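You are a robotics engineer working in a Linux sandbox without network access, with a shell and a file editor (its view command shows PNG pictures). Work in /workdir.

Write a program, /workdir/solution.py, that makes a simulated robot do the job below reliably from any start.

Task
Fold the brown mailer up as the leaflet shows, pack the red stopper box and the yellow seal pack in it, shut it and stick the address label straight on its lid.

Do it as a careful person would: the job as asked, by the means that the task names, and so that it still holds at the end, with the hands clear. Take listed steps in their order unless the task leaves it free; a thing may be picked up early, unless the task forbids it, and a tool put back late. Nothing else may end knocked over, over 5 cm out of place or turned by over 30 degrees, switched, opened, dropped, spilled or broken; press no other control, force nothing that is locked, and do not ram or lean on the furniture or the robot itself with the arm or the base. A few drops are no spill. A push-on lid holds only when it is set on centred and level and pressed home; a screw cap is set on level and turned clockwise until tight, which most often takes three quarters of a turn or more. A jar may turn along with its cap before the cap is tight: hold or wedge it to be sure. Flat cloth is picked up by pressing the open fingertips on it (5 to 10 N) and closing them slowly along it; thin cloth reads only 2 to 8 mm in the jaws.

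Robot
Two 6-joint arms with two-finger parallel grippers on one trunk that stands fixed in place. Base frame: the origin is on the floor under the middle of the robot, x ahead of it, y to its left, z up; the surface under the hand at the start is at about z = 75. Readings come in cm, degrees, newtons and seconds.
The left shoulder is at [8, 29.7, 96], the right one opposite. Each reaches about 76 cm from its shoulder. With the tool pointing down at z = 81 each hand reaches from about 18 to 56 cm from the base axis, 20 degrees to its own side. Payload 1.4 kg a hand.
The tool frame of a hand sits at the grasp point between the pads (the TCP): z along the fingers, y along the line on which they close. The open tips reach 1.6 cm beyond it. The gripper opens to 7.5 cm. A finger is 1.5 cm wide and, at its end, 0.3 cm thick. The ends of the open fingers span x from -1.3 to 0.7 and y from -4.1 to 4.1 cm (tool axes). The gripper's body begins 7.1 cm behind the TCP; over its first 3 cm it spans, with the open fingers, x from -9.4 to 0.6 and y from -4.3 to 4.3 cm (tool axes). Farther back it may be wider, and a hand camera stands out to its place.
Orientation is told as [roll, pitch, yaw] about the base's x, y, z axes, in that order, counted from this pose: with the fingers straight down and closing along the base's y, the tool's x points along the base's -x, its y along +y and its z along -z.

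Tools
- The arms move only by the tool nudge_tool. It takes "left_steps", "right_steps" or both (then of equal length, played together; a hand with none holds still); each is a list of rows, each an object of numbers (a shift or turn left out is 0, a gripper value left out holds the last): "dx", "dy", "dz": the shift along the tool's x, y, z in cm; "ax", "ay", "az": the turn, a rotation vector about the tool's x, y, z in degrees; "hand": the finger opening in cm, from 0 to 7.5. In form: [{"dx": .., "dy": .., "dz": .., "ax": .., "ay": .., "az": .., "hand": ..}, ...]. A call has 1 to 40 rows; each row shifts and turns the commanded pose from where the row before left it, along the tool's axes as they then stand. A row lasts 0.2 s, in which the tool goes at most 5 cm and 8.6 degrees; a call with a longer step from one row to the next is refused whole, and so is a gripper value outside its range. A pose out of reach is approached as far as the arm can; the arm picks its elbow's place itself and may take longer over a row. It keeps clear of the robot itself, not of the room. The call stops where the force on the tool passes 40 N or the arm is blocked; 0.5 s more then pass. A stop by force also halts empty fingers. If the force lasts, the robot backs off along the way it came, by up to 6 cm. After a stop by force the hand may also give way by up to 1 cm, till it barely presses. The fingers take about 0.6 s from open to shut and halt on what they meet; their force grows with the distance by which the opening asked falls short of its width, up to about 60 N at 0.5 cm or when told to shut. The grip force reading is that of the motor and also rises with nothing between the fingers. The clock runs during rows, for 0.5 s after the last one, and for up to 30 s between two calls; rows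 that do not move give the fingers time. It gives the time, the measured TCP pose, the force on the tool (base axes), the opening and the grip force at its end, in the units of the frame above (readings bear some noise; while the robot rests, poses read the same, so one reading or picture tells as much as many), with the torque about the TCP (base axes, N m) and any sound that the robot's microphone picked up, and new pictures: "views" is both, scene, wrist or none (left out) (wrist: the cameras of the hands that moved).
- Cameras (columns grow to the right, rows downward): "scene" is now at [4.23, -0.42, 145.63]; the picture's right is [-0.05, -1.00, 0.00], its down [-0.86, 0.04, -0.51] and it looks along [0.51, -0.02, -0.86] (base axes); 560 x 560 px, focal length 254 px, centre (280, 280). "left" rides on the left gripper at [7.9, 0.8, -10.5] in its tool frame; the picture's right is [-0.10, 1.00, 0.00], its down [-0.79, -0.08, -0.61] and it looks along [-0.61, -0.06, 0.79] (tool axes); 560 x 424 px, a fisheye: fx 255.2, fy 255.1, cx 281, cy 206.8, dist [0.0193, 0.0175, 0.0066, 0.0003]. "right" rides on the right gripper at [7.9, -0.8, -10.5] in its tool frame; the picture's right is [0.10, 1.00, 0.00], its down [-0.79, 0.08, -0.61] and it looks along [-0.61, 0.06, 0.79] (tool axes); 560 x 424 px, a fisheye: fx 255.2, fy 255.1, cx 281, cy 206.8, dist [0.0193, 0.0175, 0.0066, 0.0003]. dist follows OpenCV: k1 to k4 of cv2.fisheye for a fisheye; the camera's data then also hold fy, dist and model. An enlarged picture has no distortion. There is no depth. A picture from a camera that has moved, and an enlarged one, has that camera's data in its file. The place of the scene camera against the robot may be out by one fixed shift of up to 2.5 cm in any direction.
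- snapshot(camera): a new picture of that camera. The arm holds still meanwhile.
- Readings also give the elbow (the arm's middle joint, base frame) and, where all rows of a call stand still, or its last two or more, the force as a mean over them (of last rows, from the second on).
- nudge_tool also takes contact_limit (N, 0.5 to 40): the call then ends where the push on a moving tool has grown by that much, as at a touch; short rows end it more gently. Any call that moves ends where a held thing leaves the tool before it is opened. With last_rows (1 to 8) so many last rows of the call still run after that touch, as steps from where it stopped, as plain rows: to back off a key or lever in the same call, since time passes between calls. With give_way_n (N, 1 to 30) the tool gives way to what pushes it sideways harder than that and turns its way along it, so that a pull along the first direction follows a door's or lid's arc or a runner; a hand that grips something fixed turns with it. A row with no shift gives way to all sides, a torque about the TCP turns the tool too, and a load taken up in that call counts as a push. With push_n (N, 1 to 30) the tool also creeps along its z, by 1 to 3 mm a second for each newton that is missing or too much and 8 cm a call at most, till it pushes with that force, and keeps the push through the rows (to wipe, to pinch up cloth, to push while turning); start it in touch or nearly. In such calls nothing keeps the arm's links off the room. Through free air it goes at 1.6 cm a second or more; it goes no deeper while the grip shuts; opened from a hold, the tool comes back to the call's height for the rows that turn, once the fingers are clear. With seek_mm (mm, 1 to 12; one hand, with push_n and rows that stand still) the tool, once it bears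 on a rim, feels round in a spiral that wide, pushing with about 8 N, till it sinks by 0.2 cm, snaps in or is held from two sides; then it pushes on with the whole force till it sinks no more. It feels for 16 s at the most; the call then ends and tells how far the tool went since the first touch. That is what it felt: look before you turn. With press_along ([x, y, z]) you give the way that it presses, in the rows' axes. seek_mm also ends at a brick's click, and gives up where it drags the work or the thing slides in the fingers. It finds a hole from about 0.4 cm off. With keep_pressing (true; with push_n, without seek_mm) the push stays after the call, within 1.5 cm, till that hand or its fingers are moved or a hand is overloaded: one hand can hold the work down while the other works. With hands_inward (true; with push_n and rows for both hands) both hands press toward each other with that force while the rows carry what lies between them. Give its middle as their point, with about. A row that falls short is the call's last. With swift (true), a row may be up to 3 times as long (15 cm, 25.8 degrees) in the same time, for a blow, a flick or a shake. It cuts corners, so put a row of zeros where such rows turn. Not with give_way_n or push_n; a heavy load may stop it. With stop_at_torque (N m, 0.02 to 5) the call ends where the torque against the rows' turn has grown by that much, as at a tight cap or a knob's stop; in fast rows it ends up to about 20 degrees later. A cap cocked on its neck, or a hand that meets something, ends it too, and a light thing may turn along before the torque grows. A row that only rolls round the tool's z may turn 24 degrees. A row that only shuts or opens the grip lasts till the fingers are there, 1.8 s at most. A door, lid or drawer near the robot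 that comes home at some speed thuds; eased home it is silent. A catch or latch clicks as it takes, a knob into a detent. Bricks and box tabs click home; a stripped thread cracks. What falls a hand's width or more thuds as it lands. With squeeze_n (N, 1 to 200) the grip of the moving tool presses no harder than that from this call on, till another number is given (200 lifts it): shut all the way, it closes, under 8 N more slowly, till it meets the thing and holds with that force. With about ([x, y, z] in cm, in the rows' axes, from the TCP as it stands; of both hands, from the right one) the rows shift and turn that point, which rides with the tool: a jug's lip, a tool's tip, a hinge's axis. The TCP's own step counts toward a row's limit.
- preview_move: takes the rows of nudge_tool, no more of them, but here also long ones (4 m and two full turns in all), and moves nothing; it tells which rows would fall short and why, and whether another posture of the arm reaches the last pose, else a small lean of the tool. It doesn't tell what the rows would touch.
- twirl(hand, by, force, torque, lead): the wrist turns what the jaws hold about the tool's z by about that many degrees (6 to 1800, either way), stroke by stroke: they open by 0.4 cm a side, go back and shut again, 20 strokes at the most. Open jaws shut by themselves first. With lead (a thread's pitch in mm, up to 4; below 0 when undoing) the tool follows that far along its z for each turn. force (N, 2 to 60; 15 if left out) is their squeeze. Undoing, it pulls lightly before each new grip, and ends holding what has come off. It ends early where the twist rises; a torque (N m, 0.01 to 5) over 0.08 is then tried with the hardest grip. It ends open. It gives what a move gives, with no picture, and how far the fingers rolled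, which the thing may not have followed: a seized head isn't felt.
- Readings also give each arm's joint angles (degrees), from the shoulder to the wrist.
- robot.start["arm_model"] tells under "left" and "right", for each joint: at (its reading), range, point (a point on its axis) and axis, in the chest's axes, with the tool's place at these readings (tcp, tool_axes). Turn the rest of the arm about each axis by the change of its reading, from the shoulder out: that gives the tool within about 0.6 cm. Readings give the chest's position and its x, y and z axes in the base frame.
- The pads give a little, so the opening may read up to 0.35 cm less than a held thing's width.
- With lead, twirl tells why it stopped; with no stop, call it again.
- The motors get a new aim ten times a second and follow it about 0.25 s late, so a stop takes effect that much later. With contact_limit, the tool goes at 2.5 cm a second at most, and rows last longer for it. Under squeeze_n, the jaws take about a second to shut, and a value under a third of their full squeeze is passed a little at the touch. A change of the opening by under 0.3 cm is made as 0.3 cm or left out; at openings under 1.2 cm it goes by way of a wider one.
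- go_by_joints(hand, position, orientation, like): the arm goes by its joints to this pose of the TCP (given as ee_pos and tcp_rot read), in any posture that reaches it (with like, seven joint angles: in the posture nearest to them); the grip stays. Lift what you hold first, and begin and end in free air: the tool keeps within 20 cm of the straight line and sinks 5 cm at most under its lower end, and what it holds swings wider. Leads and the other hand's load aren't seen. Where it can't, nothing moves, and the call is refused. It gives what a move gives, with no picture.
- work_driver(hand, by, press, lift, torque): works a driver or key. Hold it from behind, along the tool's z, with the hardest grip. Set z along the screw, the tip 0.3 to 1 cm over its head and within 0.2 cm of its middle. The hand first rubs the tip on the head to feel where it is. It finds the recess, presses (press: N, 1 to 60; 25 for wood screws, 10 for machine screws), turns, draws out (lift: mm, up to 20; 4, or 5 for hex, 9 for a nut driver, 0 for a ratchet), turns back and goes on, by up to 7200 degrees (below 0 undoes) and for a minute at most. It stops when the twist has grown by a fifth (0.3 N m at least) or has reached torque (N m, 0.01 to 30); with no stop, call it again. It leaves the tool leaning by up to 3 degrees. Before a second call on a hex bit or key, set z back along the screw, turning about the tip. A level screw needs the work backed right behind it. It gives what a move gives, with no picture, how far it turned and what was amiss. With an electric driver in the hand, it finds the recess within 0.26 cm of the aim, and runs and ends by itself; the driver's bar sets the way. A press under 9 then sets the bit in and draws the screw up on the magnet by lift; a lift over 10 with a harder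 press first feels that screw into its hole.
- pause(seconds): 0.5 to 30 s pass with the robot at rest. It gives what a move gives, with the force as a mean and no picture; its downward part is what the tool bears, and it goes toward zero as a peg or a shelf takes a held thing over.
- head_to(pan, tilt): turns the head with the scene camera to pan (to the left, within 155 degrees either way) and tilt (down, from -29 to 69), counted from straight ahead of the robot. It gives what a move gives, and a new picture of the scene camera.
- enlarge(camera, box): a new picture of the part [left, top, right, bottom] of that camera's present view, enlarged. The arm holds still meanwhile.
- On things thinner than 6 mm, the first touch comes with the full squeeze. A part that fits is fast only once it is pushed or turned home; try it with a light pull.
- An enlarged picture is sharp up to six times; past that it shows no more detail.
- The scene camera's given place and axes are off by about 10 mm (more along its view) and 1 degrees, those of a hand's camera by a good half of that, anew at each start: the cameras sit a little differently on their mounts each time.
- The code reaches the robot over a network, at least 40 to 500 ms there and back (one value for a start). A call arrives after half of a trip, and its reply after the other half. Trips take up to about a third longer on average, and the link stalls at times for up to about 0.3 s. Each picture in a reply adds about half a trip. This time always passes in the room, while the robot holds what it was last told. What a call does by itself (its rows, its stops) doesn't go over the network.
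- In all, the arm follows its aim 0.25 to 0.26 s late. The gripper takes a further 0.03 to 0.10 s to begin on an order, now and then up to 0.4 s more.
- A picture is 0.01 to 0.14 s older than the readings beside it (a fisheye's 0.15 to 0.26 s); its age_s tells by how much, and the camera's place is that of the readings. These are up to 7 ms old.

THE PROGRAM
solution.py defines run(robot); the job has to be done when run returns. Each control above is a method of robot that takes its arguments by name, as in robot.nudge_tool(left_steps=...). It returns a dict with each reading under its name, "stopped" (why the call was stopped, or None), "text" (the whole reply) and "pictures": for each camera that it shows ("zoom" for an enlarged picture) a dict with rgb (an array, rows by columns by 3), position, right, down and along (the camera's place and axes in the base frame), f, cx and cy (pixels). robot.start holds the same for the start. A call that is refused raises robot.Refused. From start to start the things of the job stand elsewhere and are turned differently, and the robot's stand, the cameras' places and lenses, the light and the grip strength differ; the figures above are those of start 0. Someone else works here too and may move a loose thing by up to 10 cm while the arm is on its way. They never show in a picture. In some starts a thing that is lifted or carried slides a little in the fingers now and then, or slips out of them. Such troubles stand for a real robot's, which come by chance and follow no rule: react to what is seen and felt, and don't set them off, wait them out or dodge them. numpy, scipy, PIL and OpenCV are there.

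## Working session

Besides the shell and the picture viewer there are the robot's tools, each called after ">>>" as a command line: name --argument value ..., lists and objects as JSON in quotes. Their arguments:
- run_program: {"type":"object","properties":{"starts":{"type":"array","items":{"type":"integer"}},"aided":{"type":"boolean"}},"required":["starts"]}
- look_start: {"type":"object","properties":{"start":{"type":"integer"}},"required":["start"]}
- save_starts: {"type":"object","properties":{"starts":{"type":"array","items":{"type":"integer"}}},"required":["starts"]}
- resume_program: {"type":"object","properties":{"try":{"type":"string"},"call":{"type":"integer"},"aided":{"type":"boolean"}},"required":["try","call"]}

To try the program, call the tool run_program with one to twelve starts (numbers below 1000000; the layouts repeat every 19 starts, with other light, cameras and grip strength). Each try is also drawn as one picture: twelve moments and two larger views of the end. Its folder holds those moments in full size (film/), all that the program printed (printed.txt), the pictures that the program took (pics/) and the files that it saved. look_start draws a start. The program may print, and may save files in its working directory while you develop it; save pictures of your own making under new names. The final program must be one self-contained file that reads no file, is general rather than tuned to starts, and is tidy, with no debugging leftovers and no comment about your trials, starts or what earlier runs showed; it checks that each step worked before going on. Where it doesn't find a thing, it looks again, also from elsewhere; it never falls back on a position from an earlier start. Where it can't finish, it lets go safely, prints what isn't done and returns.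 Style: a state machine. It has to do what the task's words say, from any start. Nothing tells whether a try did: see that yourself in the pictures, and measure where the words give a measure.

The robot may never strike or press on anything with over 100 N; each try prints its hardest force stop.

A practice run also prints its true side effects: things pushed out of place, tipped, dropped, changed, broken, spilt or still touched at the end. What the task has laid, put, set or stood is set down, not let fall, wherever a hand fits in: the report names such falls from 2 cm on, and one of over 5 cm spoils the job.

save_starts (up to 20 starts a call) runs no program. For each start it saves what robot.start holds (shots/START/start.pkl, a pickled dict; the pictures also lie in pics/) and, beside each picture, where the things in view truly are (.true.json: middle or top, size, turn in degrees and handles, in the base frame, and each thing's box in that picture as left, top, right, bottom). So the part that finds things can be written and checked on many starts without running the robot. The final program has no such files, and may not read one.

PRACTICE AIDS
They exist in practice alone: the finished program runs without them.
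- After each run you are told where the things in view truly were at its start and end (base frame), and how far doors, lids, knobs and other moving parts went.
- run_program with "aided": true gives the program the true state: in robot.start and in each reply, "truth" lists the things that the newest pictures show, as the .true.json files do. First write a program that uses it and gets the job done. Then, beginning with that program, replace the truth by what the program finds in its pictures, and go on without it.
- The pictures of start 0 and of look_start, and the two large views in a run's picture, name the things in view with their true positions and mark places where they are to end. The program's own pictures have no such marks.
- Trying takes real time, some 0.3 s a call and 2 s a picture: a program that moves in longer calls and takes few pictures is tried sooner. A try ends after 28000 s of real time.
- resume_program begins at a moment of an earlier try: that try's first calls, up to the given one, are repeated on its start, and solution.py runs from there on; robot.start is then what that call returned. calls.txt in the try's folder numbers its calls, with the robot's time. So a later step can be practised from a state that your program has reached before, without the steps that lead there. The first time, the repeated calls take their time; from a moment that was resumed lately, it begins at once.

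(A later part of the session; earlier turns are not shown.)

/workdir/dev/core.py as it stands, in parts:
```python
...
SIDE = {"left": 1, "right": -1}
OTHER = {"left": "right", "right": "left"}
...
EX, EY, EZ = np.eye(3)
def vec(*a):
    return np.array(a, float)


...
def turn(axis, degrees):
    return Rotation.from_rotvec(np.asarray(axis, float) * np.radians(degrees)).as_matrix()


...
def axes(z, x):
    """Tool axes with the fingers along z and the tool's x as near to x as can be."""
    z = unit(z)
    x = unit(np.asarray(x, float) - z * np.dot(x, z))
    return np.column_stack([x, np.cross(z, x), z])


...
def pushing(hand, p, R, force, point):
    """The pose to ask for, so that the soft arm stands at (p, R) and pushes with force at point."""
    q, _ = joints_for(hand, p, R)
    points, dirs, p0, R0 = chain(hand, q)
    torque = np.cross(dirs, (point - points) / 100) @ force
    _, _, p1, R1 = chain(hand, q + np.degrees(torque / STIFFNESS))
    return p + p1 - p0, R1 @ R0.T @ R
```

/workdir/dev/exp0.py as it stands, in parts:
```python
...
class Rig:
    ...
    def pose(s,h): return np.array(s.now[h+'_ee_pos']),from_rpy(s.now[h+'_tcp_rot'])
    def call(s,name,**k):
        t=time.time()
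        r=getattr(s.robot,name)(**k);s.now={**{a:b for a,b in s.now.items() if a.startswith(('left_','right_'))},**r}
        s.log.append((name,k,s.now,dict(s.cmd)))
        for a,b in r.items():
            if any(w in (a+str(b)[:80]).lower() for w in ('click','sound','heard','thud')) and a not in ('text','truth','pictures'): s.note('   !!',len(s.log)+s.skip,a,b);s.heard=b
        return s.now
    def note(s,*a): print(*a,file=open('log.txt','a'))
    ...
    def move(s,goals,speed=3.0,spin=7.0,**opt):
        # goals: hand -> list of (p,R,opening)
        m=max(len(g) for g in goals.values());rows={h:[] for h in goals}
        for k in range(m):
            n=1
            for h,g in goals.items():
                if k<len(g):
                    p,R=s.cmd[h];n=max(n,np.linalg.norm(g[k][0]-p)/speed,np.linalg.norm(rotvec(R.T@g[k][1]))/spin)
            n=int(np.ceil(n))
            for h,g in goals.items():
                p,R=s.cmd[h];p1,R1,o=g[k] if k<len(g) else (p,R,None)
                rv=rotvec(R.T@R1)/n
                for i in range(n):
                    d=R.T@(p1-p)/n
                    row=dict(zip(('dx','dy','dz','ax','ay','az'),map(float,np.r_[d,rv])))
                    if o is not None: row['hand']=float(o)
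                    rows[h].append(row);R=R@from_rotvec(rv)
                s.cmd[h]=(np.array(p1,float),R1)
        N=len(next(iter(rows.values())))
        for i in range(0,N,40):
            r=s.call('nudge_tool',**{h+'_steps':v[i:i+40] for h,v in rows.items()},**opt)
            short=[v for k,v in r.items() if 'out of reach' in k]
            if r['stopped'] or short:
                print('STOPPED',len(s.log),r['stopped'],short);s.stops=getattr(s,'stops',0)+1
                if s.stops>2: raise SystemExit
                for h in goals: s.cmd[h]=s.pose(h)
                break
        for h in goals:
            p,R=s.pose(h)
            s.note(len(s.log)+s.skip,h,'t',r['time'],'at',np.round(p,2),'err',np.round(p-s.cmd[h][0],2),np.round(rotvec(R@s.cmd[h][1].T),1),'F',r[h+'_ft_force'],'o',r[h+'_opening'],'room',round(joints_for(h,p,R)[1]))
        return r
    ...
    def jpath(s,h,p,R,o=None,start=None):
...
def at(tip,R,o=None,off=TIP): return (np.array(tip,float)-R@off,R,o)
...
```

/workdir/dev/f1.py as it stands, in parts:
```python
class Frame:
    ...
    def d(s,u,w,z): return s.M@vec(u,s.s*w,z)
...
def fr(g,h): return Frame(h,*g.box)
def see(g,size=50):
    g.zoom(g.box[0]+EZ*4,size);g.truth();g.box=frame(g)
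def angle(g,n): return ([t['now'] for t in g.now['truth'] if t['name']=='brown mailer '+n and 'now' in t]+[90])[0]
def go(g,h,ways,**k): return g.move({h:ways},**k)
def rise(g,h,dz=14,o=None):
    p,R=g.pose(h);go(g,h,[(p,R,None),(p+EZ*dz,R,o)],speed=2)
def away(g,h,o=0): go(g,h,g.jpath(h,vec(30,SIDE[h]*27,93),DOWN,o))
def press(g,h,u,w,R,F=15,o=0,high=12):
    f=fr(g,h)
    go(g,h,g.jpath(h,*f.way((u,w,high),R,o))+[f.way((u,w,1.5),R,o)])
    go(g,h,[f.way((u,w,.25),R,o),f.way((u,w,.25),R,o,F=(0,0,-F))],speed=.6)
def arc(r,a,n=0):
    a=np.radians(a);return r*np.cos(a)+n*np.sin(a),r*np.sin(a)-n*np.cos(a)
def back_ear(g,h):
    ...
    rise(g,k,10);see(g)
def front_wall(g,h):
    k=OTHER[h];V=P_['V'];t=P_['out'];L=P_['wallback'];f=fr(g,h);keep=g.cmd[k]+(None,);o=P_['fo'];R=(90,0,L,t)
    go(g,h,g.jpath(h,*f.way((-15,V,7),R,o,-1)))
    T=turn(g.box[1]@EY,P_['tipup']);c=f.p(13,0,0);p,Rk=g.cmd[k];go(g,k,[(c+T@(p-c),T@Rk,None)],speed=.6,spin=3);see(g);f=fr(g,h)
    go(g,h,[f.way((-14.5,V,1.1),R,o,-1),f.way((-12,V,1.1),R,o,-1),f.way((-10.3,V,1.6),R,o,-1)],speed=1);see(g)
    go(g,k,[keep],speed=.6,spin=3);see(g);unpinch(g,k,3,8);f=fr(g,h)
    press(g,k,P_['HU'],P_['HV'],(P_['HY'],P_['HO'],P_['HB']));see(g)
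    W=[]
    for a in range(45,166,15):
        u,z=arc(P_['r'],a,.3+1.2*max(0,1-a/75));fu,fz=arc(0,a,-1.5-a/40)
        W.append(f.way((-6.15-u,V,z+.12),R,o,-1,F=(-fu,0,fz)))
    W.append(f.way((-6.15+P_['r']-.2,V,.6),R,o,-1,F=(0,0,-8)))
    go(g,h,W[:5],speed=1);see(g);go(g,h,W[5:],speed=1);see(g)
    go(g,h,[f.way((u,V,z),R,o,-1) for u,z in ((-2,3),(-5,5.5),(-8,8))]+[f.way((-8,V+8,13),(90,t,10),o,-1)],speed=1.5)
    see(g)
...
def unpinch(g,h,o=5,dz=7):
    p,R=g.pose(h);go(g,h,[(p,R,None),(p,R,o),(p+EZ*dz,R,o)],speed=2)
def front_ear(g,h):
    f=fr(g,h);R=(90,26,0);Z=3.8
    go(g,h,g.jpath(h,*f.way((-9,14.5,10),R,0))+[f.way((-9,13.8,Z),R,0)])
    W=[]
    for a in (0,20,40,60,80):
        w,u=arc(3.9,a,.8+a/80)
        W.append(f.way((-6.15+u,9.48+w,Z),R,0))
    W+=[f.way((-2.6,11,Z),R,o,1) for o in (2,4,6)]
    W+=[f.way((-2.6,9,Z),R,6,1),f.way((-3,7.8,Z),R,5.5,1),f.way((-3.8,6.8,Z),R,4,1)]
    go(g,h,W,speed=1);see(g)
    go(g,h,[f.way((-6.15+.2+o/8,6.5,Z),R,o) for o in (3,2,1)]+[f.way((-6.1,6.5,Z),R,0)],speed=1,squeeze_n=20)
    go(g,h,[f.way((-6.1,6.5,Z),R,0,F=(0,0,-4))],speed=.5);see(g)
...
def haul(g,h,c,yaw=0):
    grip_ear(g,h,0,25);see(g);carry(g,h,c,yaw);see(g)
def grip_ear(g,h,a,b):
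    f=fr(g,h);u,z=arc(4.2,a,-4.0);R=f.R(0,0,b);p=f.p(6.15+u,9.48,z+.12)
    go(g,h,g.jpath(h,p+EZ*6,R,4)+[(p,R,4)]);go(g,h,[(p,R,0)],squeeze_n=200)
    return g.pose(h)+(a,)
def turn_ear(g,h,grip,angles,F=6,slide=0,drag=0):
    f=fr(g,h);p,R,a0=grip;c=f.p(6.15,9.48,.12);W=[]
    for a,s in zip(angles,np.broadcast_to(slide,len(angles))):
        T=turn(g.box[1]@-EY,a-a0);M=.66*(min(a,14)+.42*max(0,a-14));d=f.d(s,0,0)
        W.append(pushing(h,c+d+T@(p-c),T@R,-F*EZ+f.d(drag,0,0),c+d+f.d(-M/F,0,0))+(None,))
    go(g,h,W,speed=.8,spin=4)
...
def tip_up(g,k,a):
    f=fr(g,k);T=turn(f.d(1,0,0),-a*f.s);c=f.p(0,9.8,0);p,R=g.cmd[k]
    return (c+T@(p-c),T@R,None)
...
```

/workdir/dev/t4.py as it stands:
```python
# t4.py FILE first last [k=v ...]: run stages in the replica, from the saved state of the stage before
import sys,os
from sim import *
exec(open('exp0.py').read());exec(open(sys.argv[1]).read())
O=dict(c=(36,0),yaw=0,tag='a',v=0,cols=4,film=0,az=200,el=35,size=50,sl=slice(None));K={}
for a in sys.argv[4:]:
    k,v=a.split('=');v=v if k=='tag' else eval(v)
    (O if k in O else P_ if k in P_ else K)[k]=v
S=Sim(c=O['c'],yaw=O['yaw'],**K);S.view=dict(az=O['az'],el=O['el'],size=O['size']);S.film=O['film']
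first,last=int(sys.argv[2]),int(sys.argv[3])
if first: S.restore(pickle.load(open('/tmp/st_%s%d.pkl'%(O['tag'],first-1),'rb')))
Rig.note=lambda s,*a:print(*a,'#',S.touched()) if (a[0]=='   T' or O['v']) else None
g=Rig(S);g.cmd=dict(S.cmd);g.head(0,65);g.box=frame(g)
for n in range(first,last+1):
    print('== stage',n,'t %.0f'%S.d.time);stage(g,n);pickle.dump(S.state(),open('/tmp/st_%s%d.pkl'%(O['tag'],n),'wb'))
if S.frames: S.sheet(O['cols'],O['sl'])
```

```bash
cd /workdir/dev; python - <<'E'
s=open('exp0.py').read()
s=s.replace("m=max(len(g) for g in goals.values());rows={h:[] for h in goals}","m=max(len(g) for g in goals.values());rows={h:[] for h in goals};idx=[]")
s=s.replace("            n=int(np.ceil(n))\n","            n=int(np.ceil(n));idx+=[k]*n\n")
s=s.replace("""                print('STOPPED',len(s.log),r['stopped'],short);s.stops=getattr(s,'stops',0)+1
                if s.stops>2: raise SystemExit
                for h in goals: s.cmd[h]=s.pose(h)
""","""                s.note('   !! STOPPED',len(s.log)+s.skip,str(r['stopped'])[:70],str(short)[:200])
                for h in goals: s.cmd[h]=s.pose(h)
                if 'left the tool' in str(r['stopped']):
                    k=idx[i+int(r['stopped'].split()[3].strip(':'))-1];return s.move({h:g[k:] or g[-1:] for h,g in goals.items()},speed,spin,**opt)
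                s.stops=getattr(s,'stops',0)+1
                if s.stops>3: raise SystemExit
""")
open('exp0.py','w').write(s)
s=open('f1.py').read()
def cut(a,b):
    return s[s.index('def %s('%a):s.index('def %s('%b)]
head=s[:s.index('def front_wall(')]
new=head+cut('unpinch','front_ear')+cut('carry','turn_ear')+cut('tip_up','side')+'''
MY=1.6
def about(pose,c,T): return (c+T@(pose[0]-c),T@pose[1])+tuple(pose[2:])
def servo(g,h,p,n=3,tol=.25,most=3):
    for i in range(n):
        e=p-g.pose(h)[0]
        if np.linalg.norm(e)<tol: break
        e*=min(1,most/np.linalg.norm(e));go(g,h,[(g.cmd[h][0]+e*.9,g.cmd[h][1],None)],speed=.6)
def front_wall(g,h):
    k=OTHER[h];V=2;t=P_['out'];L=45;f=fr(g,h);keep=g.cmd[k]+(None,);o=7.5;R=(90,0,L,t)
    go(g,h,g.jpath(h,*f.way((-15,V,7),R,o,-1)))
    go(g,k,[about(keep,f.p(13,0,0),turn(g.box[1]@EY,12))],speed=.6,spin=3);see(g);f=fr(g,h)
    go(g,h,[f.way((-14.5,V,1.1),R,o,-1),f.way((-12,V,1.1),R,o,-1),f.way((-10.3,V,1.6),R,o,-1)],speed=1)
    go(g,k,[keep],speed=.6,spin=3);unpinch(g,k,3,8);see(g)
    press(g,k,2.5,2.5,(25,20,8),F=20);see(g);f=fr(g,h)
    W=[];r=5.5;F=MY*19/r
    for a in range(30,136,15):
        u,z=arc(r,a,.3+1.2*max(0,1-a/75));fu,fz=arc(0,a,-F)
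        W.append(f.way((-6.15-u,V,z+.12),R,o,-1,F=(-fu,0,fz)))
    go(g,h,W,speed=1);see(g)
    for N in P_['NN']:
        u,z=arc(6,160,.3);fu,fz=arc(0,160,-N);go(g,h,[f.way((-6.15-u,V,z+.12),R,o,-1,F=(-fu,0,fz))],speed=.6);see(g)
    if P_['hold']: g.call('pause',seconds=P_['hold']);see(g)
    go(g,h,[f.way((u,V,z),R,o,-1) for u,z in ((-1.5,3),(-5,5.5),(-8,8))]+[f.way((-8,V+8,13),(90,t,10),o,-1)],speed=1.5)
    see(g)
def pinch_front(g,h):
    f=fr(g,h);R=(90,26,0)
    go(g,h,g.jpath(h,*f.way((-6.3,5.5,11),R,4.5))+[f.way((-6.3,5.5,3.5),R,4.5)])
    go(g,h,[f.way((-6.3,5.5,3.5),R,0)],squeeze_n=200)
    go(g,h,[f.way((-6.3,5.5,3.5),R,0,F=(0,0,-8))],speed=.5);see(g)
def front_ear(g,h):
    f=fr(g,h);R=(90,26,0);Z=3.5;W=[];r=3.8;F=MY*6.5/r;a0=min(0,angle(g,h+' front ear'))-10
    def at_(a,clear=0,F=0):
        w,u=arc(r,a);fw,fu=arc(0,a,-F)
        w+=np.sin(np.radians(a))*((2.4 if a<0 else 1.3)+clear);u-=np.cos(np.radians(a))*(.5+clear)
        return (-6.15+u,9.48+w,Z),(fu,fw,0)
    p,_=at_(a0,1);go(g,h,g.jpath(h,*f.way(p[:2]+(10,),R,0))+[f.way(p,R,0)])
    for a in np.linspace(a0+15,75,9):
        p,FF=at_(a,0,F);W.append(f.way(p,R,0,F=FF))
    W+=[f.way((-2.5,11.2,Z),R,o,1,F=(0,-F,0)) for o in (2,4,6)]
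    W+=[f.way((-2.5,9,Z),R,6,1,F=(-.3*F,-F,0)),f.way((-2.6,7,Z),R,5.5,1,F=(-.6*F,-.6*F,0)),f.way((-2.4,5.2,Z-.5),R,5,1)]
    go(g,h,W,speed=1);see(g)
    o=P_['eo'][h=='right'];go(g,h,[f.way((-6.15+.2,4.8,2.7),R,x,-1) for x in (3.5,max(o,1))]+[f.way((-6.15+.2,4.8,2.7),R,o,-1)],speed=1);see(g)
    go(g,h,[f.way((-6.15,5.2,2.7),R,4.5,-1),f.way((-6.15,7,9),R,4.5,-1)],speed=1.5);see(g)
def turn_ear(g,h,grip,angles,F=6,slide=0,drag=0):
    f=fr(g,h);p,R,a0=grip;c=f.p(6.15,9.48,.12);W=[]
    for a,s in zip(angles,np.broadcast_to(slide,len(angles))):
        T=turn(g.box[1]@-EY,a-a0);M=MY*19*min(1,a/14);d=f.d(s,0,0)
        W.append(pushing(h,c+d+T@(p-c),T@R,-F*EZ+f.d(drag,0,0),c+d+f.d(-M/F,0,0))+(None,))
    go(g,h,W,speed=.8,spin=4)
def back_wall(g,h):
    k=OTHER[h];b=P_['b0']
    away(g,h);G=grip_ear(g,k,0,b);turn_ear(g,k,G,[0,15,38]);see(g)
    G=grip_ear(g,h,angle(g,'back wall'),b);turn_ear(g,h,G,[G[2]]);unpinch(g,k,3,0)
    f=fr(g,k);p,R=g.cmd[k];go(g,k,[(p-R[:,2]*7,R,3),(p-R[:,2]*7+f.d(-3,10,3),f.R(0,10,20),3)]);see(g)
    aim=P_['aim'];S=P_['sx']-g.box[0][0];turn_ear(g,h,G,np.linspace(G[2],aim,5),slide=np.linspace(0,S,5),F=P_['bF'],drag=P_['drag']);box=g.box;see(g)
    for i in range(3):
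        a=angle(g,'back wall')
        if abs(a-P_['aim'])<1.5: break
        aim+=P_['aim']-a;now=g.box;g.box=box;turn_ear(g,h,G,[aim],slide=S);see(g)
def side(g,h):
    f=fr(g,h);k=OTHER[h];U=P_['U'];b=P_['sb'];keep=g.cmd[k]+(None,)
    go(g,h,g.jpath(h,*f.way((U,27,8),(0,40,15),0)))
    go(g,k,[tip_up(g,k,12)],speed=.5,spin=3)
    go(g,h,[f.way((U,26,2.5),(0,40,15),0),f.way((U,22.4,3),(0,40,15),0)],speed=1.5)
    go(g,k,[keep],speed=.5,spin=3);see(g,60);f=fr(g,h)
    W=[f.way((U,w,z),(0,t,b),o,-1,(0,-fw,fz)) for w,z,t,o,fw,fz in ((19.7,7.4,42,2,.7,.7),(15.8,10.5,45,5,1.3,0),(12,11.3,45,6.7,1.5,-.5),(8.7,11,45,6.7,1.7,-1))]
    W+=[f.way((U,10,z),(0,t,b),o,1,(0,-P_['N'],-2)) for z,t,o in ((5.2,45,6.7),(5,27,6.1),(4.4,8,5.4))]
    go(g,h,W,speed=1,squeeze_n=200);see(g,40)
def palm(g,h,o,F,U=2,b=40,z=.9):
    f=fr(g,h);p,R,_=f.way((U,9.5,z),(0,0,b),0);return pushing(h,p,R,-F*EZ,p+R@vec(.6,0,-7.1))+(o,)
def clinch(g,h):
    f=fr(g,h);U=P_['U'];b=P_['sb'];Z=P_['Z']
    go(g,h,[f.way((U,10,z),(0,0,b),o,1,(0,-2,-3)) for z,o in ((3,4.8),(Z,4.6))],speed=.8)
    go(g,h,[f.way((U,10,Z+.2),(0,0,b),o,1,(0,0,0)) for o in (3.5,2.5,1.5)]+[f.way((U,9.5,Z+.2),(0,0,b),0)],speed=.5);see(g,30)
    go(g,h,[g.pose(h)+(2.2,)]);go(g,h,[palm(g,h,2.2,0,z=2),palm(g,h,2.2,4),palm(g,h,2.2,11)],speed=.6,spin=3);see(g,30)
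    go(g,h,[palm(g,h,2.2,0,z=2),fr(g,h).way((0,9.5,3),(0,0,32),2.2)],speed=1)
def wing_pose(f,th,ph,o,F=0):
    P=f.way((6.25,12.7,15),(90,25,0),o)
    p,R,o=about(about(P,f.p(6.25,8.7,0),turn(EZ,f.s*th)),f.p(6.25,0,7.2),turn(f.M@EY,-ph))
    return (p,R,o) if not F else pushing(f.h,p,R,-F*EZ,f.p(6.25-min(1,ph/14)*MY*8.7/F,8.7,7.2))+(o,)
def wings(g):
    F={h:fr(g,h) for h in SIDE};W={};PH=P_['ph'];TH=P_['th']
    for h,f in F.items():
        p,R,o=wing_pose(f,0,0,5);go(g,h,g.jpath(h,p-R[:,2]*6,R,5)+[(p,R,5)])
    g.move({h:[wing_pose(f,0,0,0)] for h,f in F.items()},squeeze_n=200);see(g)
    g.move({h:[wing_pose(f,th,0,0,3) for th in np.linspace(0,TH,9)] for h,f in F.items()},speed=1.5,spin=5);see(g)
    g.move({h:[wing_pose(f,TH,ph,0,3) for ph in np.linspace(0,PH,6)] for h,f in F.items()},speed=1.5,spin=4);see(g)
    g.move({h:[g.pose(h)+(None,),g.pose(h)+(1.5,)] for h in F})
    g.move({h:[(g.cmd[h][0]-g.cmd[h][1][:,2]*5.5,g.cmd[h][1],1.5)] for h in F},speed=1);see(g)
    for h,f in F.items():
        p,R=g.cmd[h];go(g,h,[(p+f.d(0,9,1),R,1.5)]);away(g,h)
    see(g)
def tuck_pose(f,ph,t,o):
    P=at(f.p(6.25,6.5,19.2+4.2),axes(f.d(0,-1,0),EZ),o)
    return about(about(P,f.p(6.25,0,19.2),turn(f.M@EY,-t)),f.p(6.25,0,7.2),turn(f.M@EY,-ph))
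def tuck(g,h):
    f=fr(g,h);ph=angle(g,'lid');t0=max(0,72-ph);p,R,_=tuck_pose(f,ph,t0,0);q=tuck_pose(f,ph,0,0)[0]
    go(g,h,g.jpath(h,q+f.d(0,8,0),R,5)+[(q,R,5)],speed=2);see(g)
    go(g,h,[(q,R,0)],squeeze_n=200)
    go(g,h,[tuck_pose(f,ph+(45-ph)*k,t0+(P_['tt']-t0)*k,0) for k in np.linspace(0,1,8)],speed=1,spin=5);see(g)
    go(g,h,[tuck_pose(f,45,t,0) for t in np.linspace(P_['tt'],60,4)]+[tuck_pose(f,45,60,0)[:2]+(3,)],speed=1,spin=5)
    p,R=g.cmd[h];go(g,h,[(p+f.d(0,7,0),R,3),(p+f.d(0,10,3),R,3)]);away(g,h);see(g)
def shut(g,h):
    f=fr(g,h);ph=angle(g,'lid');t0=angle(g,'tuck flap');d=3.5;T=P_['T'];OUT=15
    def e(a): return vec(-np.sin(np.radians(a)),np.cos(np.radians(a)))
    def way(ph,t,F=None,spin=0,gap=0):
        L=vec(6.25,7.2)+12*e(ph)+d*e(ph+t)-(.15+gap)*e(ph+t+90);o=np.clip(1.3+gap-L[0],3,7.5) if t<T else P_['oT']
        return f.way((L[0],1,L[1]),(90,0,spin,OUT),o,-1,F)
    def force(ph,t):
        n=e(ph+t+90)*MY*16.5/d*np.clip((t-t0)/(T-t0-10),0,1)+(e(ph+90)*P_['N1'] if t>=T else 0);return n[0],0,n[1]
    p,R,o=way(ph,t0,gap=1);go(g,h,g.jpath(h,p+EZ*4,R,o)+[(p,R,o)])
    P0=max(ph,44);go(g,h,[way(ph+(P0-ph)*k,t0+(T-t0)*k,force(ph+(P0-ph)*k,t0+(T-t0)*k)) for k in np.linspace(0,1,7)],speed=.7);see(g)
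    servo(g,h,way(P0,T)[0]);see(g);off=g.cmd[h][0]-way(P0,T,force(P0,T))[0]
    for a in (P0+8,P0+16,68):
        p,R,o=way(a,T,force(a,T),a-P0);go(g,h,[(p+off,R,o)],speed=.7,spin=3);see(g)
    go(g,h,[g.pose(h)+(None,),(g.pose(h)[0]+EZ*6,g.pose(h)[1],7)],speed=1.5);see(g)
    go(g,h,[f.way((-3,1,15),(90,OUT,0),0),f.way((-3,1,12),(90,OUT,0),0),f.way((-3.5,1,7.4),(90,OUT,0),0,F=(0,0,-15))],speed=.6);see(g)
    rise(g,h,8);see(g);away(g,h);g.call('pause',seconds=20);see(g,26)
P_=dict(Z=1.3,cx=43,earback=4,b0=-2,sb=32,U=-.5,N=4,aim=88,out=20,sx=40,bx=37,bF=4,drag=1.5,NN=(14,22),hold=0,eo=(2.3,2.3),ph=50,th=95,tt=100,T=116,oT=4.6,N1=4)
def stage(g,n):
    if n==0: away(g,'left');back_ear(g,'left');back_ear(g,'right');see(g)
    if n==1: away(g,'right');haul(g,'left',(P_['cx'],1))
    if n==2: front_wall(g,'right');rise(g,'left',12);away(g,'left');see(g)
    if n==3:
        away(g,'right');haul(g,'left',(P_['bx'],0));unpinch(g,'left',3,9);away(g,'left')
        pinch_front(g,'right');front_ear(g,'left');pinch_front(g,'left');unpinch(g,'right',4.5);front_ear(g,'right');unpinch(g,'left',4.5);away(g,'left')
        away(g,'right');see(g)
    if n==4: back_wall(g,'right')
    if n==5: side(g,'left');clinch(g,'left')
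    if n==6:
        go(g,'left',[g.cmd['left']+(0,)],squeeze_n=25);unpinch(g,'right',3,8);p,R=g.cmd['left'];go(g,'left',[(p+vec(42,8,75)-g.box[0]*vec(1,1,0)-EZ*75,R,0)],speed=1);see(g)
        go(g,'right',[fr(g,'right').way((-2,16,11),(0,10,30),0)]);side(g,'right');clinch(g,'right')
        for h in SIDE: unpinch(g,h,3,7);p,R=g.cmd[h];go(g,h,[(p+fr(g,h).d(-3,10,3),R,3)])
        see(g)
    if n==7: wings(g)
    if n==8: tuck(g,'right')
    if n==9: shut(g,'left')
'''
open('f2.py','w').write(new)
E
cat > t.sh <<'E'
#!/bin/bash
python t4.py "$@" 2>&1 | sed 's/left[ _]/L/g; s/right[ _]/R/g; s/front[ _]/f/g; s/back[ _]/b/g; s/[ _]wall//g; s/finger/F/g; s/, /,/g; s/  */ /g' | cut -c1-${W:-200}
E
chmod +x t.sh; ./t.sh f2.py 2 4 tag=d
```

```text
== stage 2 t 61
 T 4 M [43.5,0.8,77.9] -90 9; bwall -1; lid 8; tuck flap 2; Lbear 90; Rbear 91 # LFa|Lbear 10,LFb|Lbear 9
 T 8 M [44.2,1.2,77.0] -90 6; fwall 1; bwall 2; lid 2; tuck flap 1; Lbear 91; Rbear 91 # LFa|Lbear 16,LFb|Lbear 21,fwall|RFa 2,fwall|RFb 0
 T 11 M [44.4,1.0,75.1] -89 0; fwall 10; Lbear 91; Rbear 91 # fwall|RFa 3,fwall|RFb 0,blank|LFa 20
 T 13 M [44.4,1.0,75.1] -89 0; fwall 133; Lbear 91; Rbear 91 # blank|LFa 21,fwall|RFa 7
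 T 15 M [44.5,1.0,75.1] -89 0; fwall 158; Lfear -26; Lbear 91; Rfear -26; Rbear 91 # blank|LFa 20,fwall|RFa 20
 T 17 M [44.5,1.0,75.1] -89 0; fwall 171; Lfear -61; Lbear 91; Rfear -61; Rbear 91 # blank|LFa 20,fwall|RFa 18
 T 19 M [44.5,1.0,75.1] -89 0; fwall 91; Lfear -47; Lbear 91; Rfear -47; Rbear 91 # blank|LFa 20,fwall|RFa 15
 T 22 M [44.5,1.0,75.1] -89 0; fwall 91; Lfear -47; Lbear 91; Rfear -47; Rbear 91 # blank|LFa 20
== stage 3 t 99
 T 26 M [44.5,1.0,75.1] -89 0; fwall 91; Lfear -47; Lbear 90; Rfear -47; Rbear 91 # LFa|Lbear 9,LFb|Lbear 9
 T 28 M [37.2,0.1,75.1] -90 0; fwall 91; Lfear -47; Lbear 90; Rfear -47; Rbear 91 # LFa|Lbear 9,LFb|Lbear 9
 T 34 M [37.4,0.3,75.1] -89 0; fwall 89; Lfear -47; Lbear 91; Rfear -47; Rbear 91 # LFa|Lbear 9,LFb|Lbear 9,fwall|RFa 17,fwall|RFb 73
 T 37 M [38.8,-0.4,75.1] -93 0; fwall 88; Lfear -6; Lbear 91; Rfear -47; Rbear 91 # fwall|RFa 25,fwall|RFb 26,LFb|Lfear 9,LFa|Lfear 16,fwall|LFb 24
 T 39 M [38.8,-0.4,75.1] -93 0; fwall 88; Lfear -6; Lbear 91; Rfear -47; Rbear 91 # fwall|LFb 25,fwall|RFa 17,fwall|RFb 17,LFa|Lfear 1,LFb|Lfear 8
 T 41 M [38.7,-1.0,75.1] -93 0; fwall 88; Lfear -7; Lbear 91; Rfear -47; Rbear 91 # fwall|LFb 27,fwall|RFa 19,fwall|RFb 27,LFb|Lfear 10,LFa|Lfear 2,fwall|LFa 12
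 T 45 M [38.8,-1.1,75.1] -94 0; fwall 89; Lfear -7; Lbear 91; Rfear -47; Rbear 91 # fwall|RFa 32,fwall|RFb 22,fwall|LFa 52,fwall|LFb 35
 T 49 M [39.2,-0.6,75.1] -90 0; fwall 91; Lfear -7; Lbear 91; Rfear -4; Rbear 91 # fwall|LFa 16,fwall|LFb 20,fwall|RFa 9,fwall|RFb 23,RFb|Rfear 12,RFa|Rfear 20
 T 51 M [39.2,-0.6,75.1] -90 0; fwall 91; Lfear -7; Lbear 91; Rfear -4; Rbear 91 # fwall|LFa 25,fwall|LFb 24,fwall|RFb 25,RFb|Rfear 11
 T 53 M [39.6,-0.0,75.1] -90 0; fwall 89; Lfear -7; Lbear 91; Rfear -5; Rbear 91 # fwall|LFa 26,fwall|LFb 24,fwall|RFb 27,RFb|Rfear 12,fwall|RFa 9,RFa|Rfear 3
 T 57 M [39.4,-0.0,75.1] -91 0; fwall 91; Lfear -7; Lbear 91; Rfear -5; Rbear 91 # fwall|LFa 16,fwall|LFb 19
== stage 4 t 159
 T 62 M [39.4,-0.0,75.1] -91 0; fwall 91; Lfear -7; Lbear 91; Rfear -5; Rbear 91 # 
 T 68 M [39.4,-0.0,75.1] -91 0; fwall 91; Lfear -7; Lbear 91; Rfear -5; Rbear 105 # RFa|Rbear 1,RFb|Rbear 1
```

```bash
cd /workdir/dev && ls && cat core.py && cat exp0.py
```

```text
blank.png
core.py
dry.py
e1.py
e2.py
e3.py
e4.py
exp0.py
f1.py
f2.py
fitg.py
fitg2.py
fitk.py
fp.py
guard.py
lay.py
lg.sh
mk.py
mont.py
rd.py
rect.py
sh.sh
sim.py
t.sh
t3.py
t4.py
t_kin.py
top.py
x1.py
x2.py
import numpy as np
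import cv2
from scipy.spatial.transform import Rotation
from scipy.optimize import least_squares
from scipy import ndimage

SIDE = {"left": 1, "right": -1}
OTHER = {"left": "right", "right": "left"}
DOWN = np.diag([-1.0, 1.0, -1.0])
EX, EY, EZ = np.eye(3)


def vec(*a):
    return np.array(a, float)


def unit(v):
    return np.asarray(v, float) / np.linalg.norm(v)


def turn(axis, degrees):
    return Rotation.from_rotvec(np.asarray(axis, float) * np.radians(degrees)).as_matrix()


def rotvec(R):
    return Rotation.from_matrix(R).as_rotvec(degrees=True)


def from_rotvec(v):
    return Rotation.from_rotvec(v, degrees=True).as_matrix()


def from_rpy(rpy):
    return Rotation.from_euler("xyz", rpy, degrees=True).as_matrix() @ DOWN


def to_rpy(R):
    return Rotation.from_matrix(R @ DOWN).as_euler("xyz", degrees=True)


def wrap(a):
    return (a + 180.0) % 360.0 - 180.0


def axes(z, x):
    """Tool axes with the fingers along z and the tool's x as near to x as can be."""
    z = unit(z)
    x = unit(np.asarray(x, float) - z * np.dot(x, z))
    return np.column_stack([x, np.cross(z, x), z])


JOINT_LOW = vec(-148, -88, 2, -88, 2, -118)
JOINT_HIGH = vec(173, 118, 175, 88, 178, 118)


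def joints_for(hand, p, R):
    """Joint angles that put the TCP at p with axes R, and the least room (degrees) to a limit."""
    s = SIDE[hand]
    w = p - 16.63 * R[:, 2] - 4.4 * R[:, 0] - vec(6, 30 * s, 96)
    az = np.arctan2(w[1], w[0])
    radial, lateral = vec(np.cos(az), np.sin(az), 0), vec(-np.sin(az), np.cos(az), 0)
    z = R[:, 2]
    q6 = np.arccos(np.clip(-s * z @ lateral, -1, 1))
    pitch = np.arctan2(z @ radial, z[2]) % (2 * np.pi)
    x0 = radial * np.cos(pitch) - EZ * np.sin(pitch)
    q7 = s * np.arctan2(-np.cross(x0, R[:, 0]) @ z, x0 @ R[:, 0])
    r, h = w @ radial - 2 - 7.4 * np.sin(pitch), w[2] - 7.4 * np.cos(pitch)
    upper, fore, bend = 26.4, np.hypot(24.5, 6), np.arctan2(6, 24.5)
    d = np.hypot(r, h)
    c = (d * d - upper ** 2 - fore ** 2) / (2 * upper * fore)
    elbow = np.arccos(np.clip(c, -1, 1))
    q2 = np.arctan2(r, h) - np.arctan2(fore * np.sin(elbow), upper + fore * np.cos(elbow))
    q4 = elbow + bend
    q = np.degrees([-s * az, q2, q4, pitch - q2 - q4, q6, q7])
    room = min((q - JOINT_LOW).min(), (JOINT_HIGH - q).min(), (upper + fore - d) * 10)
    return q, room


def chain(hand, q):
    """Points on and axes of the six joints, and the TCP's place and axes."""
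    s = SIDE[hand]
    steps = (vec(6, 30 * s, 96), vec(2, 0, 0), vec(0, 0, 26.4), vec(-6, 0, 24.5), vec(0, 0, 7.4), vec(0, 0, 0))
    hinges = (-s * EZ, EY, EY, EY, -s * EX, EY)
    p, R, points, dirs = np.zeros(3), np.eye(3), [], []
    for step, hinge, angle in zip(steps, hinges, q):
        p = p + R @ step
        points.append(p)
        dirs.append(R @ hinge)
        R = R @ turn(hinge, angle)
    return np.array(points), np.array(dirs), p + R @ vec(4.4, -16.63 * s, 0), R @ axes(-s * EY, EX)


STIFFNESS = vec(80, 80, 80, 10, 10, 10)


def pushing(hand, p, R, force, point):
    """The pose to ask for, so that the soft arm stands at (p, R) and pushes with force at point."""
    q, _ = joints_for(hand, p, R)
    points, dirs, p0, R0 = chain(hand, q)
    torque = np.cross(dirs, (point - points) / 100) @ force
    _, _, p1, R1 = chain(hand, q + np.degrees(torque / STIFFNESS))
    return p + p1 - p0, R1 @ R0.T @ R
import pickle,time
class Rig:
    def __init__(s,robot):
        s.skip=0;s.robot=robot;s.now=robot.start;s.log=[]
        s.cmd={h:s.pose(h) for h in SIDE}
    def pose(s,h): return np.array(s.now[h+'_ee_pos']),from_rpy(s.now[h+'_tcp_rot'])
    def call(s,name,**k):
        t=time.time()
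        r=getattr(s.robot,name)(**k);s.now={**{a:b for a,b in s.now.items() if a.startswith(('left_','right_'))},**r}
        s.log.append((name,k,s.now,dict(s.cmd)))
        for a,b in r.items():
            if any(w in (a+str(b)[:80]).lower() for w in ('click','sound','heard','thud')) and a not in ('text','truth','pictures'): s.note('   !!',len(s.log)+s.skip,a,b);s.heard=b
        return s.now
    def note(s,*a): print(*a,file=open('log.txt','a'))
    def save(s): pickle.dump(s.log,open('log.pkl','wb'))
    def move(s,goals,speed=3.0,spin=7.0,**opt):
        # goals: hand -> list of (p,R,opening)
        m=max(len(g) for g in goals.values());rows={h:[] for h in goals};idx=[]
        for k in range(m):
            n=1
            for h,g in goals.items():
                if k<len(g):
                    p,R=s.cmd[h];n=max(n,np.linalg.norm(g[k][0]-p)/speed,np.linalg.norm(rotvec(R.T@g[k][1]))/spin)
            n=int(np.ceil(n));idx+=[k]*n
            for h,g in goals.items():
                p,R=s.cmd[h];p1,R1,o=g[k] if k<len(g) else (p,R,None)
                rv=rotvec(R.T@R1)/n
                for i in range(n):
                    d=R.T@(p1-p)/n
                    row=dict(zip(('dx','dy','dz','ax','ay','az'),map(float,np.r_[d,rv])))
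                    if o is not None: row['hand']=float(o)
                    rows[h].append(row);R=R@from_rotvec(rv)
                s.cmd[h]=(np.array(p1,float),R1)
        N=len(next(iter(rows.values())))
        for i in range(0,N,40):
            r=s.call('nudge_tool',**{h+'_steps':v[i:i+40] for h,v in rows.items()},**opt)
            short=[v for k,v in r.items() if 'out of reach' in k]
            if r['stopped'] or short:
                s.note('   !! STOPPED',len(s.log)+s.skip,str(r['stopped'])[:70],str(short)[:200])
                for h in goals: s.cmd[h]=s.pose(h)
                if 'left the tool' in str(r['stopped']):
                    k=idx[i+int(r['stopped'].split()[3].strip(':'))-1];return s.move({h:g[k:] or g[-1:] for h,g in goals.items()},speed,spin,**opt)
                s.stops=getattr(s,'stops',0)+1
                if s.stops>3: raise SystemExit
                break
        for h in goals:
            p,R=s.pose(h)
            s.note(len(s.log)+s.skip,h,'t',r['time'],'at',np.round(p,2),'err',np.round(p-s.cmd[h][0],2),np.round(rotvec(R@s.cmd[h][1].T),1),'F',r[h+'_ft_force'],'o',r[h+'_opening'],'room',round(joints_for(h,p,R)[1]))
        return r
    def zoom(s,p,size,cam='scene'):
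        c=s.scene;d=np.array(p)-c['position']
        u=c['cx']+c['f']*(d@c['right'])/(d@c['along']);v=c['cy']+c['f']*(d@c['down'])/(d@c['along'])
        k=size/2*c['f']/(d@c['along'])
        return s.call('enlarge',camera='scene',box=[int(u-k),int(v-k),int(u-k)+int(2*k),int(v-k)+int(2*k)])
    def head(s,pan,tilt): s.scene=s.call('head_to',pan=pan,tilt=tilt)['pictures']['scene']
    def jpath(s,h,p,R,o=None,start=None):
        p0,R0=start or s.cmd[h]
        q0,_=joints_for(h,p0,R0);q1,room=joints_for(h,p,R)
        if room<1: s.note('NOT REACHABLE',h,p,np.round(q1))
        n=max(1,int(np.abs(q1-q0).max()/5))
        while True:
            out=[chain(h,q0+(q1-q0)*k/n)[2:] for k in range(n+1)]
            if all(np.linalg.norm(a[0]-b[0])<2.9 and np.linalg.norm(rotvec(a[1].T@b[1]))<6.9 for a,b in zip(out,out[1:])): break
            n+=1
        return [(a,b,o) for a,b in out[1:-1]]+[(np.array(p,float),R,o)]
    def truth(s):
        out=[]
        for t in s.now.get('truth',[]):
            n=t['name'].replace('brown mailer','').strip()
            if 'now' in t:
                if abs(t['now'])>0.5: out.append('%s %.0f'%(n,t['now']))
            elif n=='': out.append('M %s %s %s'%(t['centre'],t['yaw'],t['tilt']))
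        s.note('   T',len(s.log)+s.skip,'; '.join(out))
TIP=vec(0,0,1.6)
def at(tip,R,o=None,off=TIP): return (np.array(tip,float)-R@off,R,o)
def push(h,tip,R,F,o=None,off=TIP):
    p,R=pushing(h,np.array(tip,float)-R@off,R,np.array(F,float),np.array(tip,float));return p,R,o
def frame(g):
    th={t['name'].replace('brown mailer','').strip():t for t in g.now['truth']}
    m=th[''];a=m['yaw']+90
    return vec(*m['centre'][:2],75.0),turn(EZ,a)
def best(h,p,Rs): return max(Rs,key=lambda R:joints_for(h,p-R@TIP,R)[1])
```

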